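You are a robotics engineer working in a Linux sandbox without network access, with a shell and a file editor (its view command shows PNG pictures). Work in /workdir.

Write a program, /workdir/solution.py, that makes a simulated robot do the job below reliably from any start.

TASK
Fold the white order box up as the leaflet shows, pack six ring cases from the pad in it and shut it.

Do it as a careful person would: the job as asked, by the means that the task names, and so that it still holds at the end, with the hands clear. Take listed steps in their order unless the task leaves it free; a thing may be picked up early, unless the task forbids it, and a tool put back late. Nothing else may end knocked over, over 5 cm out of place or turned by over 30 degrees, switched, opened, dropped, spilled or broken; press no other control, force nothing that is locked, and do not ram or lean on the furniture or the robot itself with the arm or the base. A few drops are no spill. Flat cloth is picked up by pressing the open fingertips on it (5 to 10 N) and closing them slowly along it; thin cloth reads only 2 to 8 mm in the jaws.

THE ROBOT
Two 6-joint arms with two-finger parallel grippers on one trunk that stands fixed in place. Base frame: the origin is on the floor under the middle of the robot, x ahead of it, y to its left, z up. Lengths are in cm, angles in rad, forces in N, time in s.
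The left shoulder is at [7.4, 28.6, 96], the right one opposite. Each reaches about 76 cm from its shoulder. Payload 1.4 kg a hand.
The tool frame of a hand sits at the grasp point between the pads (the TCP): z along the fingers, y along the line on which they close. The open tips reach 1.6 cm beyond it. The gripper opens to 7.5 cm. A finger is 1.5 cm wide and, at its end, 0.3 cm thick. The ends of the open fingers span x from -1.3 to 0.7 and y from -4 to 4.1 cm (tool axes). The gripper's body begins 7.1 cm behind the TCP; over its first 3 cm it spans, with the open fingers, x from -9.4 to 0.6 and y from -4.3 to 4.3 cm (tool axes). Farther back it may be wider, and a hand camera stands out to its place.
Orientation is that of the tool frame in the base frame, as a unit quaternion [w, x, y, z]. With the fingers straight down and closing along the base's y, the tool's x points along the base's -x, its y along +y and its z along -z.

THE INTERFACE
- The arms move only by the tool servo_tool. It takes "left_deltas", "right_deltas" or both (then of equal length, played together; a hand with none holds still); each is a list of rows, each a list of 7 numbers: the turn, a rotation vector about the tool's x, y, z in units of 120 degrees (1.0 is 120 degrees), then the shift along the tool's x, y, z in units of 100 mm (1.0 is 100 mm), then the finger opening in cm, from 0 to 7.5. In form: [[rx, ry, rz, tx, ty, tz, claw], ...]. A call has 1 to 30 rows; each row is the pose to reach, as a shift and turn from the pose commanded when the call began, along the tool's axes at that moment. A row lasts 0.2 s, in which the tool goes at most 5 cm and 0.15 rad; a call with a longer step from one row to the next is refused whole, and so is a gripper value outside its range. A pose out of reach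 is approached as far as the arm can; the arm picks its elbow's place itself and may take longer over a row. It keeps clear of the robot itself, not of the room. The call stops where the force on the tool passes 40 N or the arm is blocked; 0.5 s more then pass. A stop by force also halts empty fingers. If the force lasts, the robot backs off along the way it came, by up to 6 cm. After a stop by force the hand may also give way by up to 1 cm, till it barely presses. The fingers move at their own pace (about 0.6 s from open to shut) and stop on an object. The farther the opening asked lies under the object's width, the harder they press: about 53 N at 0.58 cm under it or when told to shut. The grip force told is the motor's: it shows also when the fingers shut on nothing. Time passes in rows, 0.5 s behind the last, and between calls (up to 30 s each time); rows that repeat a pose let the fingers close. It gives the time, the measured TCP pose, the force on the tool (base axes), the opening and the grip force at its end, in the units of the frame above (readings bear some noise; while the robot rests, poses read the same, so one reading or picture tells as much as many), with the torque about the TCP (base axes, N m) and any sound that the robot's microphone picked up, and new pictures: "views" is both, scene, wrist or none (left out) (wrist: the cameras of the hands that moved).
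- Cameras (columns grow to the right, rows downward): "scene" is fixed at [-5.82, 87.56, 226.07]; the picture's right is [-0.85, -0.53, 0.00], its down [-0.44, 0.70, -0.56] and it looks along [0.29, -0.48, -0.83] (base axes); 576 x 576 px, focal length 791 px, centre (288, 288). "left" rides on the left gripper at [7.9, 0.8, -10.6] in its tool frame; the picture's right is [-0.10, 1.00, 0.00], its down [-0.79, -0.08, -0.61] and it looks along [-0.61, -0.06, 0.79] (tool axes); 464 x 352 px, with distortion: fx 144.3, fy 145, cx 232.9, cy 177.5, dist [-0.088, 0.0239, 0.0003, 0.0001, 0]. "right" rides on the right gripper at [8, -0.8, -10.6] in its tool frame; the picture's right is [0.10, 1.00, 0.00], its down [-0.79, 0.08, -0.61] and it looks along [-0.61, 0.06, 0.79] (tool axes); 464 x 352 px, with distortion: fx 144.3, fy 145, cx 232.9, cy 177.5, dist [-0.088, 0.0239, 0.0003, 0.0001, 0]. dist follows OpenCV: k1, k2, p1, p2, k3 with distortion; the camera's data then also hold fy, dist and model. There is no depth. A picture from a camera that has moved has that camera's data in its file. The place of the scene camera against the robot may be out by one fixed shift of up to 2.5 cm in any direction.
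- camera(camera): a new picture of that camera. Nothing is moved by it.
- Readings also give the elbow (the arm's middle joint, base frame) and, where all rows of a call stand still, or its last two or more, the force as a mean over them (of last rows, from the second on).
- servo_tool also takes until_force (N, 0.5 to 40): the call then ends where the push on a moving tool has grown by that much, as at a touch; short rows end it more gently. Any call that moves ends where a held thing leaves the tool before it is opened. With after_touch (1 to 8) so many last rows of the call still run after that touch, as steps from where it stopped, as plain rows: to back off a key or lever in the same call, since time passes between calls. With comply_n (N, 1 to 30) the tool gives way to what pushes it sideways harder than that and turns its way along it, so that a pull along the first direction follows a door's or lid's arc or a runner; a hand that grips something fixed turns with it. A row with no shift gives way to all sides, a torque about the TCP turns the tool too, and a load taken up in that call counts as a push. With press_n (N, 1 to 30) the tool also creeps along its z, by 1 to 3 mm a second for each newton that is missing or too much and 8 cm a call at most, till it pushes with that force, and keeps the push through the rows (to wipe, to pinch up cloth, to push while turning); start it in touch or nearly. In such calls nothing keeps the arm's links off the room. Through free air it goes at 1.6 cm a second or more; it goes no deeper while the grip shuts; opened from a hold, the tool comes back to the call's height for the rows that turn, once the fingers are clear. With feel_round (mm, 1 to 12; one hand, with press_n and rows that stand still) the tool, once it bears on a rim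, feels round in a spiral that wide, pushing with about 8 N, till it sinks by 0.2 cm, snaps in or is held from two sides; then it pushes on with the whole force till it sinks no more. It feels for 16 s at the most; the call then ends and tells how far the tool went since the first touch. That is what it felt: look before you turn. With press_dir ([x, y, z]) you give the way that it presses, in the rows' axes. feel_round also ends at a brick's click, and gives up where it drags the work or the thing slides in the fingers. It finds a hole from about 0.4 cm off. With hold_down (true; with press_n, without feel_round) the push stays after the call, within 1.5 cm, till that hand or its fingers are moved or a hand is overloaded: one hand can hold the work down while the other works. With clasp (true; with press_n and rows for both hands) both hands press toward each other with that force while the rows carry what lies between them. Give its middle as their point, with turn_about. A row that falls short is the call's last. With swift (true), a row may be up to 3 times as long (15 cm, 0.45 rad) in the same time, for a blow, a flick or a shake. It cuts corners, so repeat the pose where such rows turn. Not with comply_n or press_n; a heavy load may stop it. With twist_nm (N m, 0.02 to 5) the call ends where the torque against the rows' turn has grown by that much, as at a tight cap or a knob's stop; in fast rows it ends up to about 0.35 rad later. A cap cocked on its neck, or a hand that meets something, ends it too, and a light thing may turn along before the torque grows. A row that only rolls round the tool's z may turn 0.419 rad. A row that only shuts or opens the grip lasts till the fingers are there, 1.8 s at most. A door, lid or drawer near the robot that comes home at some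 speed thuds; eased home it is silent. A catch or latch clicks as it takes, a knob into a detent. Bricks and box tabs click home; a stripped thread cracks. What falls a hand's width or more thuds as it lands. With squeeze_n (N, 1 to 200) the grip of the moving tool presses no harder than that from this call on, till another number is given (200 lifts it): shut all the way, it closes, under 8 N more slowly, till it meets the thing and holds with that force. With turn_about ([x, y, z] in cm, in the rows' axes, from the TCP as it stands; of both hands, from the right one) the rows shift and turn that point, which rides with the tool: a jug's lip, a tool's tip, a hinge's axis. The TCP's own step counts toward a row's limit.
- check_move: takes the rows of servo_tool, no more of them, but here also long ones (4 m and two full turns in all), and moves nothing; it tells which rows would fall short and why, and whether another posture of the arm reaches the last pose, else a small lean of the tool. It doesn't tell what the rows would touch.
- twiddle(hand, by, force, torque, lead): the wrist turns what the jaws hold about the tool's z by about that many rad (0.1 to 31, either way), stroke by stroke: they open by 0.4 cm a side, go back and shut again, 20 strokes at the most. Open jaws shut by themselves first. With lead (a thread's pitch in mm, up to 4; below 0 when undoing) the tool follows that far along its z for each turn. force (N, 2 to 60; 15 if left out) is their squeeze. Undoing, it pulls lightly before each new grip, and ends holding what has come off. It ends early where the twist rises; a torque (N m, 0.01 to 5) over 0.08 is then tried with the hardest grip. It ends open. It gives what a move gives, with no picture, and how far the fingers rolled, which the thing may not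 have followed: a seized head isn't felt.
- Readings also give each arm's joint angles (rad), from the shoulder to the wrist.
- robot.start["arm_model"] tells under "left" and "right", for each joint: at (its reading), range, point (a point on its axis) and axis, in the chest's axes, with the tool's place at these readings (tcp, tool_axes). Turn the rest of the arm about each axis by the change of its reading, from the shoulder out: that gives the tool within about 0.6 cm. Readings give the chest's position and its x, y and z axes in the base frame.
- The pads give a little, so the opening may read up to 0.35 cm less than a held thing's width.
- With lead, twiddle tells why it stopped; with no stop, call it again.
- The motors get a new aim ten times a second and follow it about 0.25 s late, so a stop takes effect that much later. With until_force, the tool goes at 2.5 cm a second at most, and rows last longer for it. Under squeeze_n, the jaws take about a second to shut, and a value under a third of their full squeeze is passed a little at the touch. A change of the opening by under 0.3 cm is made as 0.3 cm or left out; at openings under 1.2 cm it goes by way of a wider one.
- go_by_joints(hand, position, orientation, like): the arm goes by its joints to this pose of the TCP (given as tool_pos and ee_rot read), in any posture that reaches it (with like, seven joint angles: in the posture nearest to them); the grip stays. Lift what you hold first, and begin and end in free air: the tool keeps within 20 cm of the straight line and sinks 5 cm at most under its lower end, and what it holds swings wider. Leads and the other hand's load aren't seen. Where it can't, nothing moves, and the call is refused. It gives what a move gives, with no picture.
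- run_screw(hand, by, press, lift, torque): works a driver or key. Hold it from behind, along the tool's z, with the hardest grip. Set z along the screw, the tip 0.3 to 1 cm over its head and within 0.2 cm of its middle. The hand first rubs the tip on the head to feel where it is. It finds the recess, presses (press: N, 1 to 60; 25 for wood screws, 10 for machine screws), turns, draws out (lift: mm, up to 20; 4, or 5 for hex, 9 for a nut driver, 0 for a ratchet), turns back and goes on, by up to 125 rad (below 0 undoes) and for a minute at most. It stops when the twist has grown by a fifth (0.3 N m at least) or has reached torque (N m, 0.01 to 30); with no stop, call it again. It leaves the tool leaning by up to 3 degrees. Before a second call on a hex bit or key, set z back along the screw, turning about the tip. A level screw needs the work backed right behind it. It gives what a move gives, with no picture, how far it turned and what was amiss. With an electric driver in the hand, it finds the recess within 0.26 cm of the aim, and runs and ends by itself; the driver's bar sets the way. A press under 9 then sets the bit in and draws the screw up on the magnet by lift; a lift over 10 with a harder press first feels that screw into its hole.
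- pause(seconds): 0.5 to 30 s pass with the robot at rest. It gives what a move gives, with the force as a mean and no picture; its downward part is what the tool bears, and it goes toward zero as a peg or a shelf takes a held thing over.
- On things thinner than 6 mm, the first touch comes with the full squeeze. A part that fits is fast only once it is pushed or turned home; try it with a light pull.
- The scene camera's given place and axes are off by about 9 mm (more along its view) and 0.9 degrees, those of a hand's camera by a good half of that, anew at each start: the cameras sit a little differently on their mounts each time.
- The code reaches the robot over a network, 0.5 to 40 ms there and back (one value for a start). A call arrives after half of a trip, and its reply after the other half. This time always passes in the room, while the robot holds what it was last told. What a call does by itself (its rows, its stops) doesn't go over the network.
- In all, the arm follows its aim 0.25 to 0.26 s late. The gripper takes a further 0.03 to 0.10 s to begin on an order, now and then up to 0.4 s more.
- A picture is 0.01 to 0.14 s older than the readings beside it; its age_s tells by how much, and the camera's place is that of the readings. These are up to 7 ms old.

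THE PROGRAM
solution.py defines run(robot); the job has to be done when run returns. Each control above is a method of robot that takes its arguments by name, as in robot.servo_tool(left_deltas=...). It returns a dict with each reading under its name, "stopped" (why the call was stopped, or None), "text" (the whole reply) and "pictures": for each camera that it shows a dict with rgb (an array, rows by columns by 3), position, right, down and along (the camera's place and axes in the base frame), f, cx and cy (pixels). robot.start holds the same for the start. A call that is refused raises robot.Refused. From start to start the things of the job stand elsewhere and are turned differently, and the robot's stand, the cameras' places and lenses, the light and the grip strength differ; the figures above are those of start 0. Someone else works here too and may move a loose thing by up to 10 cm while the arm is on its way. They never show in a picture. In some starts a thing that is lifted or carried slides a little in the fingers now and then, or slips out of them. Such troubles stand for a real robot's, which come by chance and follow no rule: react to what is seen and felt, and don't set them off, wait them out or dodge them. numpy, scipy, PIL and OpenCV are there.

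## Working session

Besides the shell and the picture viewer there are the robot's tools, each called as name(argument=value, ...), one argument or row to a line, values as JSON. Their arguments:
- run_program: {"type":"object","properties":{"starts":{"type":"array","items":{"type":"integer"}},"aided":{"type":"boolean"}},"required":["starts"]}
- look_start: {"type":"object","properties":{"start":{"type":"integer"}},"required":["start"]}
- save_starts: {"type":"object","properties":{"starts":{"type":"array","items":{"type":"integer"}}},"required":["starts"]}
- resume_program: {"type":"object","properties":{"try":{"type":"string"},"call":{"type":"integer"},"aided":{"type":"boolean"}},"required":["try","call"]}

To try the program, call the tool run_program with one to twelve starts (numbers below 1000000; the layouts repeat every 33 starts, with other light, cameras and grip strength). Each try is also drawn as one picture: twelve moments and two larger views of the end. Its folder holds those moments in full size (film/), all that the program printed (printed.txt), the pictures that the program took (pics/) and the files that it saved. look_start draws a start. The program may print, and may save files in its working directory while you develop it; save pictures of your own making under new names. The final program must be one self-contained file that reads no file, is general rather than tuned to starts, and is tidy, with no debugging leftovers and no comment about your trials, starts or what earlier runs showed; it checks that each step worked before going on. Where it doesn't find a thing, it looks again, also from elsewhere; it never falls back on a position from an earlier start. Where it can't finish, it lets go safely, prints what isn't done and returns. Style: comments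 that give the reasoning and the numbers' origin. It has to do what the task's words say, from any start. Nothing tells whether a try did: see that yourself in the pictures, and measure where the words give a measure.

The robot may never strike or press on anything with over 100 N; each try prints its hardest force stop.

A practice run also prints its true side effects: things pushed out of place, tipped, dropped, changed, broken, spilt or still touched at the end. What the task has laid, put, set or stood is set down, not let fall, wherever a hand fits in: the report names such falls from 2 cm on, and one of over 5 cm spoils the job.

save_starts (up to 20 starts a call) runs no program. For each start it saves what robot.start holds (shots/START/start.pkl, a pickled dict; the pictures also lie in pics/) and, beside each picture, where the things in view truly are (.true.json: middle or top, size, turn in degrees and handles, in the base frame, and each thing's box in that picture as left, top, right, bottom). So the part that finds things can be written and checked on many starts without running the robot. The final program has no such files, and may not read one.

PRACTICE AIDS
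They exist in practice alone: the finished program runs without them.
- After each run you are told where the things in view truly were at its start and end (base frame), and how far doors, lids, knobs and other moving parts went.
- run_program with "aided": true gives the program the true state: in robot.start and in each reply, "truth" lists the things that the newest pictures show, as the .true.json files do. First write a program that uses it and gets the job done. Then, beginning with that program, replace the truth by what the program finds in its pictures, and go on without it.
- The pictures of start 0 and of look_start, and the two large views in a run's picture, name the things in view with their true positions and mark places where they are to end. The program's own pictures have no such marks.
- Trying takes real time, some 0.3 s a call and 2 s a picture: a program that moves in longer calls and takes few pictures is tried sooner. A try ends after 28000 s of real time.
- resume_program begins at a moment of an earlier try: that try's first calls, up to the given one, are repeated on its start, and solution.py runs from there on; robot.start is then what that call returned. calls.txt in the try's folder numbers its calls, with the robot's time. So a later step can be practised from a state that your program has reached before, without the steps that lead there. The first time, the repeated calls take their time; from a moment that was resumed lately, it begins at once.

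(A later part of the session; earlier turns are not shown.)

```bash
cd /workdir && cat src/c_vis.py src/c_wtrack.py src/e_survey.py
```

```text
# -------------------------------------------------------------------------------------------- seeing

class View:
    """A picture with its camera; a hand camera's pose follows the arm's calibration."""

    def __init__(self, picture, arm=None):
        self.data, self.arm = picture, arm
        self.rgb = np.asarray(picture['rgb'])
        u, _, v = np.linalg.svd(np.column_stack([picture['right'], picture['down'], picture['along']]))
        self.R, self.p, self.nudge = u @ v, np.array(picture['position'], float), np.zeros(6)
        if arm:
            p, R = arm.reading
            self.q = arm.q
            self.on_tool = R.T @ self.R, R.T @ (self.p - p)
            self.R, self.p = self.placed(arm.offsets, arm.shift, arm.mount)

    def placed(self, offsets, shift, mount):
        p, R, _ = self.arm.forward(self.q + offsets)
        return R @ turn(mount[:3]) @ self.on_tool[0], p + shift + R @ (self.on_tool[1] + mount[3:])

    def pixels(self, local):
        """Pixel coordinates of points given in the camera's axes."""
        depth = np.maximum(local[..., 2], 1e-3)
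        x, y = local[..., 0] / depth, local[..., 1] / depth
        if 'dist' in self.data:
            k1, k2, p1, p2, _ = self.data['dist']
            r2 = np.minimum(x * x + y * y, 9)
            s = 1 + k1 * r2 + k2 * r2 * r2
            x, y = x * s + 2 * p1 * x * y + p2 * (r2 + 2 * x * x), y * s + p1 * (r2 + 2 * y * y) + 2 * p2 * x * y
        d = self.data                           # the given centre counts from a pixel's corner
        return np.stack([d['f'] * x + d['cx'], d.get('fy', d['f']) * y + d['cy']], -1) - 0.5

    def project(self, points):
        return self.pixels((points - self.p) @ self.R)


def sample(image, uv):
    uv = uv.astype(np.float32)
    return cv2.remap(image, uv[..., 0], uv[..., 1], cv2.INTER_LINEAR, borderMode=cv2.BORDER_REPLICATE)


def flat_outline(step=0.5):
    """Points on the flat blank's rim, with their outward normals."""
    points, normals = [], []
    for *_, outline in PANELS.values():
        for a, b in zip(outline, np.roll(outline, -1, 0)):
            n = int(np.linalg.norm(b - a) / step)
            if n:
                normal = unit([b[1] - a[1], a[0] - b[0]])
                p = a + (b - a) * ((np.arange(n) + 0.5) / n)[:, None]
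                free = ~np.any([within(other, p + gap * normal)
                                for *_, other in PANELS.values() for gap in (0.1, 0.6, 1.2)], 0)
                points += [[*xy, CARD] for xy in p[free]]
                normals += [[*normal, 0]] * free.sum()
    return np.array(points), np.array(normals)


RIM, RIM_NORMALS = flat_outline()


def fit_flat(view, box, spans=(22, 16, 12, 8, 6, 4, 3, 2, 2)):
    """The camera's pose in box axes, from the flat blank's rim; None if the rim doesn't fit."""
    Rc, pc = box.axes.T @ view.R, box.local(view.p)
    grey = cv2.GaussianBlur(view.rgb.astype(np.float32)[:, :, [0, 2]].mean(2), (0, 0), 0.7)
    white = np.percentile(grey, 90)
    for span in spans:
        def seen(points, x=np.zeros(6)):
            return view.pixels((points - pc - x[3:]) @ Rc @ turn(x[:3]))

        uv = seen(RIM)
        along = seen(RIM + 0.05 * np.cross(RIM_NORMALS, UP)) - uv
        normal = np.c_[along[:, 1], -along[:, 0]] / (np.linalg.norm(along, axis=1)[:, None] + 1e-9)
        normal *= np.sign(((seen(RIM + 0.05 * RIM_NORMALS) - uv) * normal).sum(1))[:, None]
        s = np.arange(-span - 1.5, span + 1.6, 0.25)
        profile = sample(grey, uv[:, None] + normal[:, None] * s[None, :, None])
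        drop = profile[:, :-4] - profile[:, 4:]
        k, i = np.argmax(drop[:, 4:-4], 1) + 4, np.arange(len(uv))
        a, b, c = drop[i, k - 1], drop[i, k], drop[i, k + 1]
        found = uv + normal * (s[2:-2][k] + 0.25 * np.clip(0.5 * (a - c) / (a - 2 * b + c - 1e-6), -1, 1))[:, None]
        good = ((((RIM - pc) @ Rc)[:, 2] > 2) & (uv > 3).all(1) & (uv < np.array(grey.shape[::-1]) - 4).all(1)
                & (b > 0.04 * white) & (profile.min(1) > 0.3 * white))
        if good.sum() < 40:
            return None

        def misfit(x):
            return ((seen(RIM[good], x) - found[good]) * normal[good]).sum(1)

        x = np.zeros(6)
        for round_ in range(5):
            r = misfit(x)
            J = np.column_stack([(misfit(x + e * 1e-4) - r) / 1e-4 for e in np.eye(6)])
            weight = 1 / (1 + (r / max(0.4, span / 4 / (1 + round_))) ** 2)
            x -= np.linalg.solve(J.T @ (J * weight[:, None]) + np.diag([100] * 3 + [0.1] * 3), J.T @ (weight * r))
        error = np.median(abs(misfit(x)))
        Rc, pc = Rc @ turn(x[:3]), pc + x[3:]
    return (Rc, pc) if error < 0.25 and good.sum() > 90 else None


def calibrate(rig, box, sightings, touches=(), anchor=None):
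    """Fit both arms' errors and the blank's place.

    sightings: (view, camera pose in box axes); touches: (arm, joint angles with the fingers' ends on the blank).
    """
    home = np.array([0, 0.3, 1.6, 1.24, np.pi / 2, 0])        # fingers down in front of the shoulder
    spread = np.r_[np.radians([0.5, 0.4, 1, 4, 2, 3]), [np.inf] * 3, np.radians([0.4] * 3), [0.5] * 3]

    def misfit(x):
        guess, r = Box(*x[30:]), []
        for view, (Rc, pc) in sightings:
            own = x[:15] if view.arm is rig.left else x[15:30]
            R, p = view.placed(own[:6], own[6:9], own[9:])
            r += [turn_of(R @ (guess.axes @ Rc).T) / np.radians(0.25), (p - guess.at(*pc)) / 0.1]
        for arm, q in touches:
            own = x[:15] if arm is rig.left else x[15:30]
            p, R, _ = arm.forward(q + own[:6])
            r += [[((p + own[6:9] + R @ TIP)[2] - TABLE - CARD) / 0.03]]
        for arm, own in zip(rig.arms, (x[:15], x[15:30])):
            # The readings are within some millimetres at the fingers, however far the hand is turned.
            r += [own / spread, (arm.forward(home + own[:6])[0] + own[6:9] - arm.forward(home)[0]) / 0.4]
        if anchor is not None:
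            r += [(x[30:] - anchor) / [.03, .03, .3]]
        return np.concatenate(r)

    x = np.concatenate([np.r_[arm.offsets, arm.shift, arm.mount] for arm in rig.arms] + [[box.x, box.y, box.yaw]])
    fit = least_squares(misfit, x, loss='soft_l1', f_scale=1.5, x_scale='jac', max_nfev=15)
    x = fit.x
    for arm, own in zip(rig.arms, (x[:15], x[15:30])):
        arm.offsets, arm.shift, arm.mount = own[:6], own[6:9], own[9:]
    box.x, box.y, box.yaw = x[30:]
    return fit.fun[:6 * len(sightings)].reshape(-1, 6)


# ------------------------------------------------------------------------------- following the box

def panel_edges(step=0.7):
    """For each panel, points along its rim and its crease as the blank lies flat: place, outward normal, is it cut."""
    edges = {}
    for name, (parent, point, axis, outline) in PANELS.items():
        rows = []
        for a, b in zip(outline, np.roll(outline, -1, 0)):
            count, normal = max(1, round(np.linalg.norm(b - a) / step)), unit([b[1] - a[1], a[0] - b[0]])
            for p in a + (b - a) * ((np.arange(count) + 0.5) / count)[:, None]:
                joined = [other for other in PANELS if other != name and within(PANELS[other][3], [p + 0.1 * normal])[0]]
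                if joined in ([], [parent]):
                    rows.append([*p, CARD / 2, *normal, 0, not joined])
        if name == 'floor':                     # the two slots look like cut edges from above
            rows += [[s * X, -7.67, CARD / 2, 0, 1, 0, 1] for s in (1, -1) for X in np.arange(4.2, 7.2, step)]
        edges[name] = np.array(rows, float)
    return edges


EDGES = panel_edges()
CHANCE = 0.3                                    # a pixel that looks less like an edge than this speaks against one
BINS = 8                                        # directions in which a picture's edges are told apart


def with_children(names):
    names = set(names)
    for name, (parent, *_) in PANELS.items():
        if parent in names:
            names.add(name)
    return [name for name in PANELS if name in names]


class Clues:
    """How much each pixel of a picture looks like an edge of the card, from 0 to 1, for each direction of the edge."""

    def __init__(self, view):
        self.view = view
        rgb = view.rgb.astype(np.float32)
        grey = rgb.mean(2)
        white = np.percentile(grey, 90)
        smooth = cv2.GaussianBlur(np.log(rgb + 0.1 * white), (0, 0), 0.9)
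        x, y = (cv2.Sobel(smooth, -1, *order, scale=1 / 8) for order in ((1, 0), (0, 1)))
        xx, xy, yy = (cv2.Sobel(smooth, -1, *order, scale=1 / 4) for order in ((2, 0), (1, 1), (0, 2)))
        energy = []
        for c, s in zip(cos(np.arange(BINS) * 180 / BINS), sin(np.arange(BINS) * 180 / BINS)):
            # An edge is a step, or the dark line of a cut face, or both.
            step, line = x * c + y * s, np.maximum(0, xx * c * c + 2 * xy * c * s + yy * s * s)
            energy += [np.sqrt((step ** 2 + 1.4 * line ** 2).mean(2))]
        strongest = cv2.dilate(np.max(energy, 0), np.ones((5, 5)))
        # The hands, which are black, say nothing either way.
        dark = cv2.morphologyEx((grey < 0.33 * white).astype(np.uint8), cv2.MORPH_OPEN, np.ones((5, 5)))
        self.clear = 1 - cv2.dilate(dark, np.ones((7, 7))).astype(np.float32)
        self.clear[:3] = self.clear[-3:] = self.clear[:, :3] = self.clear[:, -3:] = 0
        likeness = (np.array(energy) / (strongest + 0.002)) ** 2 * np.clip((strongest - 0.012) / 0.025, 0, 1)
        self.layers = ((likeness - CHANCE) * self.clear).astype(np.float32)

    def expected(self, box, names):
        """The points of these panels' edges that should show: place, normal in the picture, weight and panel."""
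        view, poses, parts = self.view, box.panel_poses(), []
        for name in names:
            (R, t), rows = poses[name], EDGES[name]
            parent = PANELS[name][0]
            # A crease shows only where it is an outline, with one of its two panels turned away.
            if not parent or (view.p - t) @ R[:, 2] * ((view.p - poses[parent][1]) @ poses[parent][0][:, 2]) > 0:
                rows = rows[rows[:, 6] > 0]
            parts.append(np.c_[rows[:, :3] @ R.T + t, rows[:, 3:6] @ R.T, np.tile(R[:, 2], (len(rows), 1)), rows[:, 6],
                               np.full(len(rows), list(PANELS).index(name))])
        points, out, face, cut, panel = np.split(np.concatenate(parts), [3, 6, 9, 10], 1)
        sight = view.p - points
        sight /= np.linalg.norm(sight, axis=1)[:, None]
        # Where the cut face is turned away, the edge is the rim of the face toward the camera.
        hidden = np.clip(1 - 4 * (sight * out).sum(1), 0, 1)
        points = points + CARD / 2 * face * (np.sign((sight * face).sum(1)) * hidden)[:, None]
        shows = sight @ view.R[:, 2] < -0.35
        for name, (R, t) in poses.items():
            local, eye = (points - t) @ R - CARD / 2 * UP, (view.p - t) @ R - CARD / 2 * UP
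            share = local[:, 2] / (local[:, 2] - eye[2] + 1e-9)
            behind = (share > 0) & (share < 1) & (abs(local[:, 2]) > 0.2)
            shows[behind] &= ~within(PANELS[name][3], (local + share[:, None] * (eye - local))[behind])
        du, dv = (view.project(points + 0.1 * np.cross(face, out)) - view.project(points)).T
        length = np.hypot(du, dv) + 1e-9
        weight = np.clip(length * 2, 0.2, 1) * (0.5 + 0.5 * cut[:, 0])
        return points[shows], (np.c_[-dv, du] / length[:, None])[shows], weight[shows], panel[shows, 0].astype(int)

    def at(self, uv, normal):
        """The evidence at these pixels, for edges with these normals."""
        _, height, width = self.layers.shape
        uv = np.clip(uv, 0, [width - 1, height - 1])
        uv[..., 1] += height * (np.round(np.arctan2(normal[:, 1], normal[:, 0]) / np.pi * BINS) % BINS)
        return sample(self.layers.reshape(-1, width), uv.reshape(-1, *uv.shape[-2:])).reshape(uv.shape[:-1])

    def score(self, box, names):
        points, normal, weight, _ = self.expected(box, names)
        return self.at(self.view.project(points), normal) @ weight if len(points) else 0.0


def slide_to_fit(box, clues, names, reach, swing, step=0.3):
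    """Try the box at shifts of up to `reach` and turns of up to `swing`, and put it where its edges fit best."""
    shifts = np.array([(x, y, 0) for x, y in product(np.arange(-reach, reach + 1e-6, step), repeat=2)])
    turns = np.linspace(-swing, swing, 2 * int(np.ceil(swing / step / 4)) + 1)
    scores = np.zeros((len(turns), len(shifts)))
    for clue in clues:
        points, normal, weight, _ = clue.expected(box, names)
        for row, angle in zip(scores, turns if len(points) else []):
            turned = (points - box.at(0, 0)) @ yawed(angle).T + box.at(0, 0)
            row += clue.at(clue.view.project(turned + shifts[:, None]), normal) @ weight
    i, j = np.unravel_index(np.argmax(scores), scores.shape)
    box.x, box.y, box.yaw = box.x + shifts[j, 0], box.y + shifts[j, 1], box.yaw + turns[i]


def refine(box, clues, loose, span):
    """One least-squares step toward the edges within `span` pixels. The cameras may give a little, as their poses err."""
    names, count = list(PANELS), 3 + len(loose)
    poses, size = box.panel_poses(), count + 6 * len(clues)
    spread = np.r_[2, 2, 0.1, [0.15] * len(loose), [*[np.radians(0.35)] * 3, *[0.15] * 3] * len(clues)]
    A, b = np.diag(spread ** -2.0), np.zeros(size)
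    for i, clue in enumerate(clues):
        view, own = clue.view, slice(count + 6 * i, count + 6 * i + 6)
        points, normal, weight, panel = clue.expected(box, names)
        if not len(points):
            continue
        uv, s = view.project(points), np.arange(-span, span + 0.1, 0.25)
        profile = clue.at(uv + s[:, None, None] * normal, normal) - 0.15 * (s[:, None] / span) ** 2
        peak = np.maximum(0, profile - profile.max(0) + 0.15)
        found = s @ peak / peak.sum(0)
        weight = weight * (profile.max(0) > 0.1) * (abs(found) < span - 0.3) / (1 + (found / (0.35 * span)) ** 2) / 1.5 ** 2
        motions = np.zeros((size, len(points), 3))
        motions[:2], motions[2] = np.eye(3)[:2, None], np.cross(UP, points - box.at(0, 0))
        for motion, name in zip(motions[3:], loose):
            (R, t), (_, point, axis, _) = poses[name], PANELS[name]
            moved = np.isin(panel, [names.index(n) for n in with_children([name])])
            motion[moved] = np.cross(R @ axis, points[moved] - R @ point - t)
        motions[own] = [*-np.cross(np.eye(3)[:, None], points - view.p), *-np.eye(3)[:, None].repeat(len(points), 1)]
        J = ((view.project(points + 1e-3 * motions) - uv) * normal).sum(2) / 1e-3
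        A += J * weight @ J.T
        b += J @ (weight * found)
        b[own] -= view.nudge / spread[own] ** 2
    step = np.linalg.solve(A, b)
    box.x, box.y, box.yaw = box.x + step[0], box.y + step[1], box.yaw + np.degrees(step[2])
    for name, change in zip(loose, np.degrees(step[3:])):
        box.angles[name] += change
    for clue, own in zip(clues, step[count:].reshape(-1, 6)):
        clue.view.R, clue.view.p = turn(own[:3]) @ clue.view.R, clue.view.p + own[3:]
        clue.view.nudge += own


def agreement(box, clues, names=PANELS):
    """The share of the expected edges that the pictures show, and how many points that rests on."""
    total = count = 0
    for clue in clues:
        points, normal, weight, _ = clue.expected(box, names)
        if len(points):
            uv = clue.view.project(points)
            total += clue.at(uv, normal) @ weight
            count += sample(clue.clear, uv[None])[0] @ weight
    return total / max(count, 1) + CHANCE, count


def follow(box, clues, loose=(), reach=3.0, swing=9):
    """Fit the box's place, and the angles of the `loose` creases, to pictures."""
    slide_to_fit(box, clues, [name for name in PANELS if name not in with_children(loose)], reach, swing)
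    for name in loose:
        moved = with_children([name])
        box.angles[name] = max(np.arange(0.0, 126, 3), key=lambda a: sum(c.score(box.folded({name: a}), moved) for c in clues))
    for span in (3, 3, 2.5, 2, 2):
        refine(box, clues, loose, span)
    return agreement(box, clues)


def view_pose(arm, target, distance, heading, pitch=0.0, slant=0.0):
    """Waypoint from which the hand's camera looks at `target`; heading 0 looks away from the shoulder."""
    away = np.degrees(np.arctan2(*(target - arm.root)[1::-1]))
    R = yawed(away) @ turn(np.radians([slant, -pitch, 0])) @ yawed(heading) @ DOWN
    return arm.aim(target - R @ (distance * CAMERA_AXIS + CAMERA - TIP), R, OPEN)


def park(rig, arm):
    """Take a hand up and out of the other's way."""
    rig.fly(arm, arm.aim(np.array([28, -38.0 * arm.side, 100]), DOWN, OPEN))


def survey_poses(arm, box, count):
    """Waypoints that show the blank from as different wrist postures as the arm allows."""
    options = []
    for Y, distance, heading, pitch, slant in product((-10, 0, 10), (26, 31, 36), (-80, -40, 0, 40, 80),
                                                      (-15, 0, 20), (-20, 0, 20)):
        w = view_pose(arm, box.at(-3, Y), distance, heading, pitch, slant)
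        if arm.slack(w) > 0.1:
            tip = arm.tip(w)[0]
            X, Y, z = box.local(tip)            # low over the blank, or on the robot's side of it
            if 8 < z < 20 and tip[0] > 28 and X < 8 and Y < 20:
                options.append(w)
    options = np.array(options)
    chosen = [np.argmin(abs(options[:, 4:6] - [np.pi / 2, 0]).sum(1))]
    while len(chosen) < count:
        apart = np.linalg.norm((options[:, None, :6] - options[chosen, :6]) * [1, 1, 1, 1.5, 1.5, 0.6], axis=2)
        chosen.append(np.argmax(apart.min(1)))
    return sorted(options[chosen], key=lambda w: w[5])


def survey(rig, box, anchor=None):
    sightings, touches = [], []
    for arm, count in ((rig.right, 6), (rig.left, 7)):
        park(rig, rig.left if arm is rig.right else rig.right)
        for w in survey_poses(arm, box, count):
            rig.move(arm, w)
            view = View(rig.picture(arm.name), arm)
            found = fit_flat(view, box)
            log('survey', arm.name, w, box.local(arm.tip()[0]).round(0), found is not None)
            if found:
                sightings.append((view, found))
                if sum(v.arm is arm for v, _ in sightings) == 1:
                    calibrate(rig, box, sightings, touches, anchor)
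        calibrate(rig, box, sightings, touches, anchor)
        spots = [box.at(X, Y, CARD) for X, Y in ((-5, 0), (-7, -12), (-7, -16.5), (-12.5, -11))]
        poses = [(spot, yawed(np.degrees(np.arctan2(*(spot - arm.root)[1::-1]))) @ turn([0, -np.radians(lean), 0]) @ DOWN)
                 for lean in (0, 15, 30) for spot in spots]
        for spot, R in poses:
            if arm.slack(arm.aim(spot + 6 * UP, R, 0)) > 0.03:
                rig.move(arm, *[arm.aim(spot + z * UP, R, 0) for z in (6, 3, 1.5, 0.8, 0.3)],
                         *[arm.aim(spot, R, 0, -f * UP) for f in (0, 4, 8, 10, 10)])
                log('touch', arm.name, box.local(arm.tip()[0]), box.local(spot), R[2, 2], arm.force)
                if R[2, 2] < -0.99:
                    touches.append((arm, arm.q))
                rig.move(arm, arm.aim(spot + 2 * UP, R, 0), arm.aim(spot + 8 * UP, R, OPEN))
                break
    r = calibrate(rig, box, sightings, touches, anchor)
    log('residuals', abs(r).max(0), len(sightings))
    for arm in rig.arms:
        log(arm.name, np.degrees(arm.offsets), arm.shift, np.degrees(arm.mount[:3]), arm.mount[3:])
```

```bash
cd /workdir && cat src/d_crease.py src/f_tray.py
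```

```text
# ------------------------------------------------------------------------------------------- creases

INNER, MIDDLE, OUTER = 1, 0, -1
DOWN = np.diag([-1.0, 1.0, -1.0])               # fingers down, the camera on the robot's side
CAMERA, CAMERA_AXIS = np.array([7.9, 0, -10.6]), np.array([-0.61, 0, 0.79])       # in tool axes

# name: middle of the crease, the way out along the flat panel, the panel's width
LEVEL_CREASES = {
    'left side': ((-SIDE_X, 0), (-1, 0), SIDE_WIDTH), 'right side': ((SIDE_X, 0), (1, 0), SIDE_WIDTH),
    'left lid wing': ((-WING_X, 22), (-1, 0), WING_WIDTH), 'right lid wing': ((WING_X, 22), (1, 0), WING_WIDTH),
    'lid flap': ((0, FLAP_Y), (0, 1), FLAP_END - FLAP_Y),
    'inner wall': ((0, INNER_Y), (0, -1), INNER_Y - INNER_END),
    'front wall': ((0, FRONT_Y), (0, -1), FRONT_Y - INNER_END)}


class Crease:
    """Poses of a hand in the upright plane across a level crease.

    u runs from the crease out along the flat panel, z up from the table. The fingers close in that plane.
    A positive lean lifts the outer finger: the hand's body leans in over the box.
    """

    def __init__(self, arm, box, name, flip, along=0.0, slant=0.0):
        self.arm, self.box, self.name, self.flip, self.along, self.slant = arm, box, name, flip, along, slant
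        self.middle, self.way_out, self.width = LEVEL_CREASES[name]

    @property
    def out(self):
        return self.box.axes @ [*self.way_out, 0]

    @property
    def origin(self):
        return self.box.at(*self.middle) + self.along * np.cross(UP, self.out)

    @property
    def angle(self):
        return self.box.angles[self.name]

    def pose(self, u, z, lean, gap, finger=INNER, press=0.0, on=None, inward=0.0):
        """Waypoint with the end of `finger` at (u, z), pushing down and inward through the finger `on`."""
        out = self.out
        closing = out * cos(lean) + UP * sin(lean)
        R = tool_axes(out * sin(lean) - UP * cos(lean), self.flip * closing) @ turn([0, -np.radians(self.slant), 0])
        middle = self.origin + out * u + UP * z + closing * finger * gap / 2
        at = middle - closing * (finger if on is None else on) * (gap + CARD) / 2
        return self.arm.aim(middle, R, gap, -press * UP - inward * out, at)

    def now(self):
        """u and z of the inner finger's end, and the lean, as read."""
        middle, R = self.arm.tip()
        closing = self.flip * R[:, 1]
        inner = middle - closing * self.arm.width / 2 - self.origin
        return inner @ self.out, inner[2], np.degrees(np.arcsin(closing[2]))

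    def hover(self):
        return self.pose(1, 9, 0, OPEN, MIDDLE)

    def most_lean(self, limit=40):
        """How far the hand can lean in over this crease; below 0 if it cannot work here at all."""
        if min(map(self.arm.slack, (self.hover(), self.pose(0, CARD, -1, 6, press=21, inward=3)))) < 0.02:
            return -1
        for lean in range(2, limit + 1, 2):
            if min(self.arm.slack(self.pose(-3.5 * sin(lean), 3.5 * cos(lean), lean, 0, press=4)),
                   self.arm.slack(self.pose(0, CARD, lean, 4.5, press=21))) < 0.02:
                return lean - 2
        return limit


def best_crease(arm, box, name):
    """The place along a crease, and the way round for the hand, that leave the arm the most freedom."""
    # A finger widens to 10 cm on one side. Between standing ears or wings the hand keeps to the other side.
    if name == 'lid flap' or 'side' in name and box.angles[name.replace('side', 'back ear')] > 30:
        shifts = (3.5,)
    else:
        shifts = (-5, 0, 5) if 'side' in name else (-2, 0, 2)
    flips = (int(np.sign(LEVEL_CREASES[name][0][0])),) if 'wing' in name else (1, -1)     # away from the flap
    options = [Crease(arm, box, name, flip, flip * shift) for flip in flips for shift in shifts]
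    return max(options, key=lambda c: c.most_lean(58) + 10 * min(arm.slack(c.hover()), 0.3) - 0.1 * abs(c.along))


def lift(rig, c, lean=2.5, press=21.0):
    """Start a flat panel: pinch it between its edge and a fingertip pressed on it, and tip it up.

    The pinch is only as hard as the pressed fingertip's friction, hence the firm press and the push inward.
    """
    edge = c.width * cos(c.angle)
    wide, tight, top = edge + 1.2, edge - 0.5, c.most_lean(50)

    def astride(z, gap, share=0.0):
        tilt = lean - np.degrees(np.arcsin(CARD / gap))       # one finger stands on the card, one beside it
        return c.pose(edge + 0.9 - (wide - gap) / 2, z, tilt, gap, OUTER, share * press, 0.3, 3 * (share > 0))

    if rig.move(c.arm, *[astride(z, wide) for z in (2.5, 1.5, 1.5, 0.7, 0.1)],
                *[astride(0, wide, share) for share in (0.35, 0.7, 1, 1)], *[astride(0, tight, 1)] * 3):
        u, _, tilt = c.now()
        log('  lift g', c.arm.grip, u, tilt, c.arm.width)
        hold = edge - c.arm.width               # from the crease to the inner finger

        def raised(angle, gap, force):
            return c.pose(u + hold * (cos(angle) - 1) - CARD / 2 * sin(angle),
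                          hold * sin(angle) + CARD / 2 * (1 + cos(angle)), angle + tilt, gap, press=force)

        rig.move(c.arm, *[raised(a, tight, press) for a in [*np.arange(1, top, 7), *[top] * 4]],
                 raised(top, tight + 1, press / 3), c.pose(u - 0.5, 1.2, top / 2, OPEN))
    rig.fly(c.arm, c.pose(-1.5, 2.5, 0, OPEN), c.hover())


def clamp(rig, c, bite=3.6):
    """Close the fingers on a raised panel so that it stands up between them. Gives the fingers' height."""
    L, angle = c.width, min(c.angle, 90)
    edge, bite = L * cos(angle), min(L * sin(angle), L - 1.3, bite)
    middle = max(edge - 2.95, 0.5 * edge)       # the outer finger comes down 0.8 cm or more outside the edge
    if angle < 35:                              # a low edge needs the fingers right down on the table
        way = [c.pose(middle, z, -3, OPEN, MIDDLE) for z in (4, 1.5, 0.8, 0.2)]
        way += [c.pose(middle, CARD / 2, -3, OPEN, MIDDLE, press) for press in (3.5, 7, 10)]
        way += [c.pose(edge - gap, CARD, -2.3, gap, press=10, on=0.3) for gap in (6, 5)]
    else:
        low = max(0.6, L * sin(angle) - bite)
        way = [c.pose(middle, low + z, 0, OPEN, MIDDLE) for z in (4.4, 2, 0.5, 0)]
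        way += [c.pose(edge + CARD / 2, low, 0, gap, OUTER) for gap in (6, 5)]
    for gap in (4.4, 3.8, 3.2, 2.6, 2.1, 1.7, 1.3, 0.9, 0.6, 0.3):
        # The edge stays where it met the outer pad, so the hand rises as the panel does.
        up = max(angle, np.degrees(np.arctan2(bite + CARD, gap - CARD)))
        way += [c.pose(L * cos(up) + CARD / 2, max(0, L * sin(up) - bite), 0, gap, OUTER, 5 * (angle < 35), INNER)]
    way += [c.pose(0, L - bite + 0.6 * (angle < 35), 0, 0)] * 3 + [c.pose(0, L - bite, 0, 0)]
    rig.move(c.arm, *way) or rig.move(c.arm, *way[-6:])
    return L - bite


def unclamp(rig, c, height):
    """Let the panel spring back between the opening fingers, following it so that it doesn't shove the box."""
    way = []
    for angle in np.linspace(90, max(c.angle, 48), 5):
        gap = CARD + max(0, c.width * sin(angle) - height) * cos(angle) / sin(angle)
        way += [c.pose(c.width * cos(angle) + CARD / 2, height, 0, gap, OUTER)]
    edge = c.width * cos(angle)
    rig.fly(c.arm, *way, *[c.pose(edge + u, height, 0, gap, OUTER) for u, gap in ((0.6, 4), (1.2, 6), (1.2, 6))], c.hover())


def overbend(rig, c):
    """Fold a raised panel right over onto the card, since a crease springs back to 0.57 of its angle.

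    The jaws lean it in as far as the wrist allows. Then they open a little and the outer fingertip presses it
    down, steeply enough for friction to keep the box in place. The same way leads back.
    """
    height, most = clamp(rig, c, 1.5 if 'side' in c.name else 1.2), c.most_lean(54)
    leaning = [c.pose(-height * sin(a), height * cos(a), a, 0, press=a / 15) for a in np.linspace(0, most, 8)]
    trace(rig, c, leaning, 8)
    u, z, lean = c.now()
    r = min(z / cos(lean), height)              # from the crease to the fingertips, as the panel truly sits
    hinge = u + r * sin(lean)
    log('  r', r, 'hinge', hinge)

    def at(angle, lean, force):
        gap = 0 if angle <= 90 + lean else CARD + 0.2 + (c.width - r) * sin(angle - 90 - lean)
        return c.pose(hinge + r * cos(angle), CARD / 2 + r * sin(angle), lean, gap, OUTER, force, inward=force / 10)

    way = [at(90 + most, most, 7), at(90 + most, most, 9), at(100 + most, most, 10), at(158, most, 11)]
    flat = at(170, most, 12)
    trace(rig, c, way + [flat] * 8 + way[::-1] + leaning[::-1], 3)
    c.box.angles[c.name] = 92
    unclamp(rig, c, height)


def carry(rig, c, x, y, yaw):
    """Take the box by a side wall and slide it to a new place."""
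    height, box = clamp(rig, c), c.box
    start, change = np.array([box.x, box.y, box.yaw]), np.array([x - box.x, y - box.y, wrapped(yaw - box.yaw)])
    way = []
    for share in np.r_[np.linspace(0, 1, 3 + int(max(abs(change * [1, 1, 0.4])))), 1, 1]:
        box.x, box.y, box.yaw = start + share * change
        way += [c.pose(0, height + 0.6, 0, 0)]  # raised a little, the card drags less
    rig.move(c.arm, *way)
    unclamp(rig, c, height)


# ---------------------------------------------------------------------------------------------- tray

# Points on the four edges of the wedge that the shut fingers form, from TIP in tool axes.
WEDGE = np.array([[x, y * (0.3 + 0.27 * h), -h] for h in np.arange(0, 5, 0.1) for x in (0.8, -0.6 - 1.1 * h)
                  for y in (1, -1)])


def hand_axes(box, over_x, over_y, plate):
    """Fingers down, the body leaning over toward the box's +X and +Y, the broad side toward the azimuth `plate`."""
    along = -box.axes @ [np.tan(np.radians(over_x)), np.tan(np.radians(over_y)), 1]
    return tool_axes(along, np.cross(box.axes @ [cos(plate), sin(plate), 0], along))


def touch_from_behind(box, name, spot, R):
    """Where the shut fingers' end is when they touch a panel's outside at `spot` or at its rim.

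    Also gives the place of the touch, in the flat blank, and the panel's normal.
    """
    face, t = box.panel_poses()[name]
    wedge = WEDGE @ R.T @ face + [*spot, 0]
    touching = max(wedge[within(PANELS[name][3], wedge)], key=lambda p: p[2])
    return face @ [*spot, -touching[2]] + t, touching, face[:, 2]


def first_clear(rig, arm, ways):
    for way in ways:
        if rig.clear(arm, way):
            return way
    raise OutOfReach(f'the {arm.name} hand cannot reach')


class Hold:
    """One hand's shut fingers press the card on the table while the other hand works."""

    def __init__(self, rig, arm, spot, orientations, way_of_push=-UP):
        def way(R):
            # The robot calls an arm blocked when it is some 11 cm short of its aim, so a soft posture presses less.
            give = np.linalg.norm(arm.forward(arm.aim(spot, R, 0, way_of_push))[0] - arm.forward(arm.aim(spot, R, 0))[0])
            return ([arm.aim(spot + z * UP, R, 0) for z in (10, 6, 3, 1.5, 0.8, 0.3)] +
                    [arm.aim(spot, R, 0, f * way_of_push) for f in np.linspace(0, min(22, 9.3 / give), 6)])

        self.rig, self.arm, self.way = rig, arm, first_clear(rig, arm, map(way, orientations))

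    def __enter__(self):
        self.rig.fly(self.arm, self.way[0])
        self.rig.move(self.arm, *self.way[1:])
        return self

    def __exit__(self, *trouble):
        self.rig.fly(self.arm, *self.way[-3::-2], self.way[0])


def hold_floor(rig, arm, box, off_middle=5):
    """Press the floor panel, at its front with the right hand or at its back with the left one."""
    s = -arm.side
    return Hold(rig, arm, box.at(-1, off_middle * s, CARD),
                (hand_axes(box, x, y * s, plate) for y in (20, 30, 40) for x in (-5, -15, -25, -35) for plate in (0, -40 * s)))


def fold_ear(rig, arm, box, name, top=150):
    """Push an ear round with the shut fingertips, far past square since it springs back.

    The hand leans out past the ear's end, to push low and far from the crease. A push on the top edge would
    bend the side wall in past upright, and the ear's lower corner would jam on the floor.
    """
    side, _, _, outline = PANELS[name]
    start, standing, signs = box.angles[name], box.angles[side], np.sign(outline[0])
    spot = signs * [SIDE_X + 1.8, EAR_Y + 3.6]
    angles = np.r_[np.arange(start - 20, top, 8), [top] * 10, np.linspace(top, 0.6 * top - 15, 6)]
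    sides = standing + np.interp(angles, [start, start + 20, 90, 150], [0, 8, 4, -6])

    def way(R):
        tips, pushes = [], []
        for angle, upright in zip(angles, sides):
            tip, touching, normal = touch_from_behind(box.folded({name: angle, side: upright}), name, spot, R)
            moment = np.interp(angle - start, [-1, 0, 20, 150], [0, 2, 6, 10])
            tips += [tip]
            pushes += [normal * moment / max(2.5, abs(touching[1]) - EAR_Y)]
        return ([arm.aim(tips[0] * [1, 1, 0] + (TABLE + z) * UP, R, 0) for z in (10, 6)] +
                [arm.aim(tip, R, 0, push) for tip, push in zip(tips, pushes)] +
                [arm.aim(tips[-1] * [1, 1, 0] + (TABLE + z) * UP, R, 0) for z in (6, 10)])

    s = signs[1]
    options = (product((-30, -40, -20, -50), (40, 30), (35, 60)) if signs[0] > 0 else
               product((0, 10, -10), (40, 30, 20), (60, 90, 45)))
    first, *rest = first_clear(rig, arm, (way(hand_axes(box, x, y * s, plate * s)) for x, y, plate in options))
    rig.fly(arm, first)
    return trace2(rig, arm, box, rest, 3)


def front_way(rig, arm, box, poses, places):
    """Waypoints at the front wall, for the first of the hand's places and slants that has them all in reach."""
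    for along, slant in places:
        c = Crease(arm, box, 'front wall', -1, along, slant)
        way = poses(c)
        if rig.clear(arm, way):
            log('front', along, slant)
            rig.fly(arm, way[0])
            return c, way[1:]
    raise OutOfReach('the front wall is out of reach')


def raise_front(rig, arm, box):
    """Lift the free edge of the front strip on the outer pad and carry it up to the ears."""
    def poses(c):
        L = c.width

        def at(u, z, press=0.0, inward=0.0):
            return c.pose(u, z, -35, 4, OUTER, press, None, inward)

        way = [at(L + 1.5, z) for z in (10, 5, 2.5, 1.2, 0.5, 0.3)] + [at(u, 0.3) for u in (L + 0.5, L - 0.5)]
        way += [at(r * cos(a), 0.3 + r * sin(a), -2 * cos(a), 1.5 + 1.5 * sin(a))
                for a, r in zip(np.linspace(0, 105, 16), np.linspace(L - 1.2, 8, 16))]
        return way + [way[-1]] * 8 + [at(u, z) for u, z in ((0, 8), (2, 8), (4, 8), (6, 8), (8, 12))]

    c, way = front_way(rig, arm, box, poses, ((along, slant) for slant in range(0, 45, 5) for along in (0, -3)))
    return trace(rig, c, way, 30)


def roll_front(rig, arm, box):
    """Turn the inner wall over and down with the inner fingertip and pinch it to the front wall.

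    The fingertip has to stay on the wall's face: were the wall's end to get onto the pad, it would jam there.
    The hand slants toward the robot to leave the other one room on the wall's top.
    """
    def poses(c):
        way = [c.pose(u, z, lean, gap, press=press, inward=inward) for u, z, lean, gap, press, inward in (
            (8, 11, -40, 5, 0, 0), (8, 7.5, -40, 5, 0, 0), (6, 7.6, -40, 5, 0, 0), (4, 8, -40, 5, 0, 1),
            (2, 8.5, -40, 5, 0, 2), (0.5, 8.9, -40, 5, 0, 3), (-0.6, 8.9, -40, 6, 0, 3), (-1.6, 8.7, -40, 6, 1, 3),
            (-2.4, 8.3, -38, 6, 2, 2.5), (-3, 7.7, -33, 5.6, 3, 2), (-3.3, 6.8, -26, 5, 4.5, 1),
            (-3.3, 5.8, -18, 4.6, 5.5, 0), (-3.1, 4.8, -10, 4, 6, 0), (-2.8, 3.8, -4, 3.5, 7, 0),
            *[(-2.6, 2.4, 0, 3.1, 9, 0)] * 3)]
        return way + [c.pose(0.3, 2, 0, gap, OUTER, press) for gap, press in
                      ((2.6, 11), (2.2, 12), (1.8, 12), (1.8, 12), (1.8, 4), (1, 2), (1, 2))]

    c, way = front_way(rig, arm, box, poses, ((-7, 20), (-5, 20), (-4, 25), (-7, 30), (-3, 30), (-5, 35), (-3, 20)))
    trace(rig, c, way, 30)
    return c


def press_tabs(rig, arm, c):
    """Press on the pinched wall's top until its tabs click into the floor, which takes about 20 N."""
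    box = c.box
    Y = FRONT_Y - c.now()[0] - 0.3              # the ridge is next to the pinching hand's inner finger

    def way(X, over_x, over_y):
        spot, R = box.at(X, Y, 5.4), hand_axes(box, over_x, over_y, 60)
        return ([arm.aim(spot + z * UP, R, 0) for z in (4, 2, 1, 0.3)] +
                [arm.aim(spot, R, 0, -f * UP) for f in (4, 10, 16, 21, 25, 28)])

    rig.fly(arm, arm.aim(box.at(7, 3, 11), hand_axes(box, 10, 10, 60), 0))
    down = first_clear(rig, arm, (way(X, 10, over_y) for over_y in (0, 10, 20) for X in (5, 7, 8.5)))
    rig.fly(arm, down[0])
    rig.move(arm, *down[1:])
    clicked = 'click' in rig.reply['text']
    rig.fly(arm, *down[-3::-2], down[0], arm.aim(box.at(7, 3, 12), hand_axes(box, 10, 10, 60), 0))
    return clicked


def let_go_front(rig, c):
    rig.fly(c.arm, *[c.pose(u, z, lean, gap, OUTER) for u, z, lean, gap in
                     ((0.5, 2.5, 0, 2), (1, 3, 0, 3.5), (1.5, 5, -10, 6), (3, 9, -20, OPEN), (5, 13, -20, OPEN))])
```

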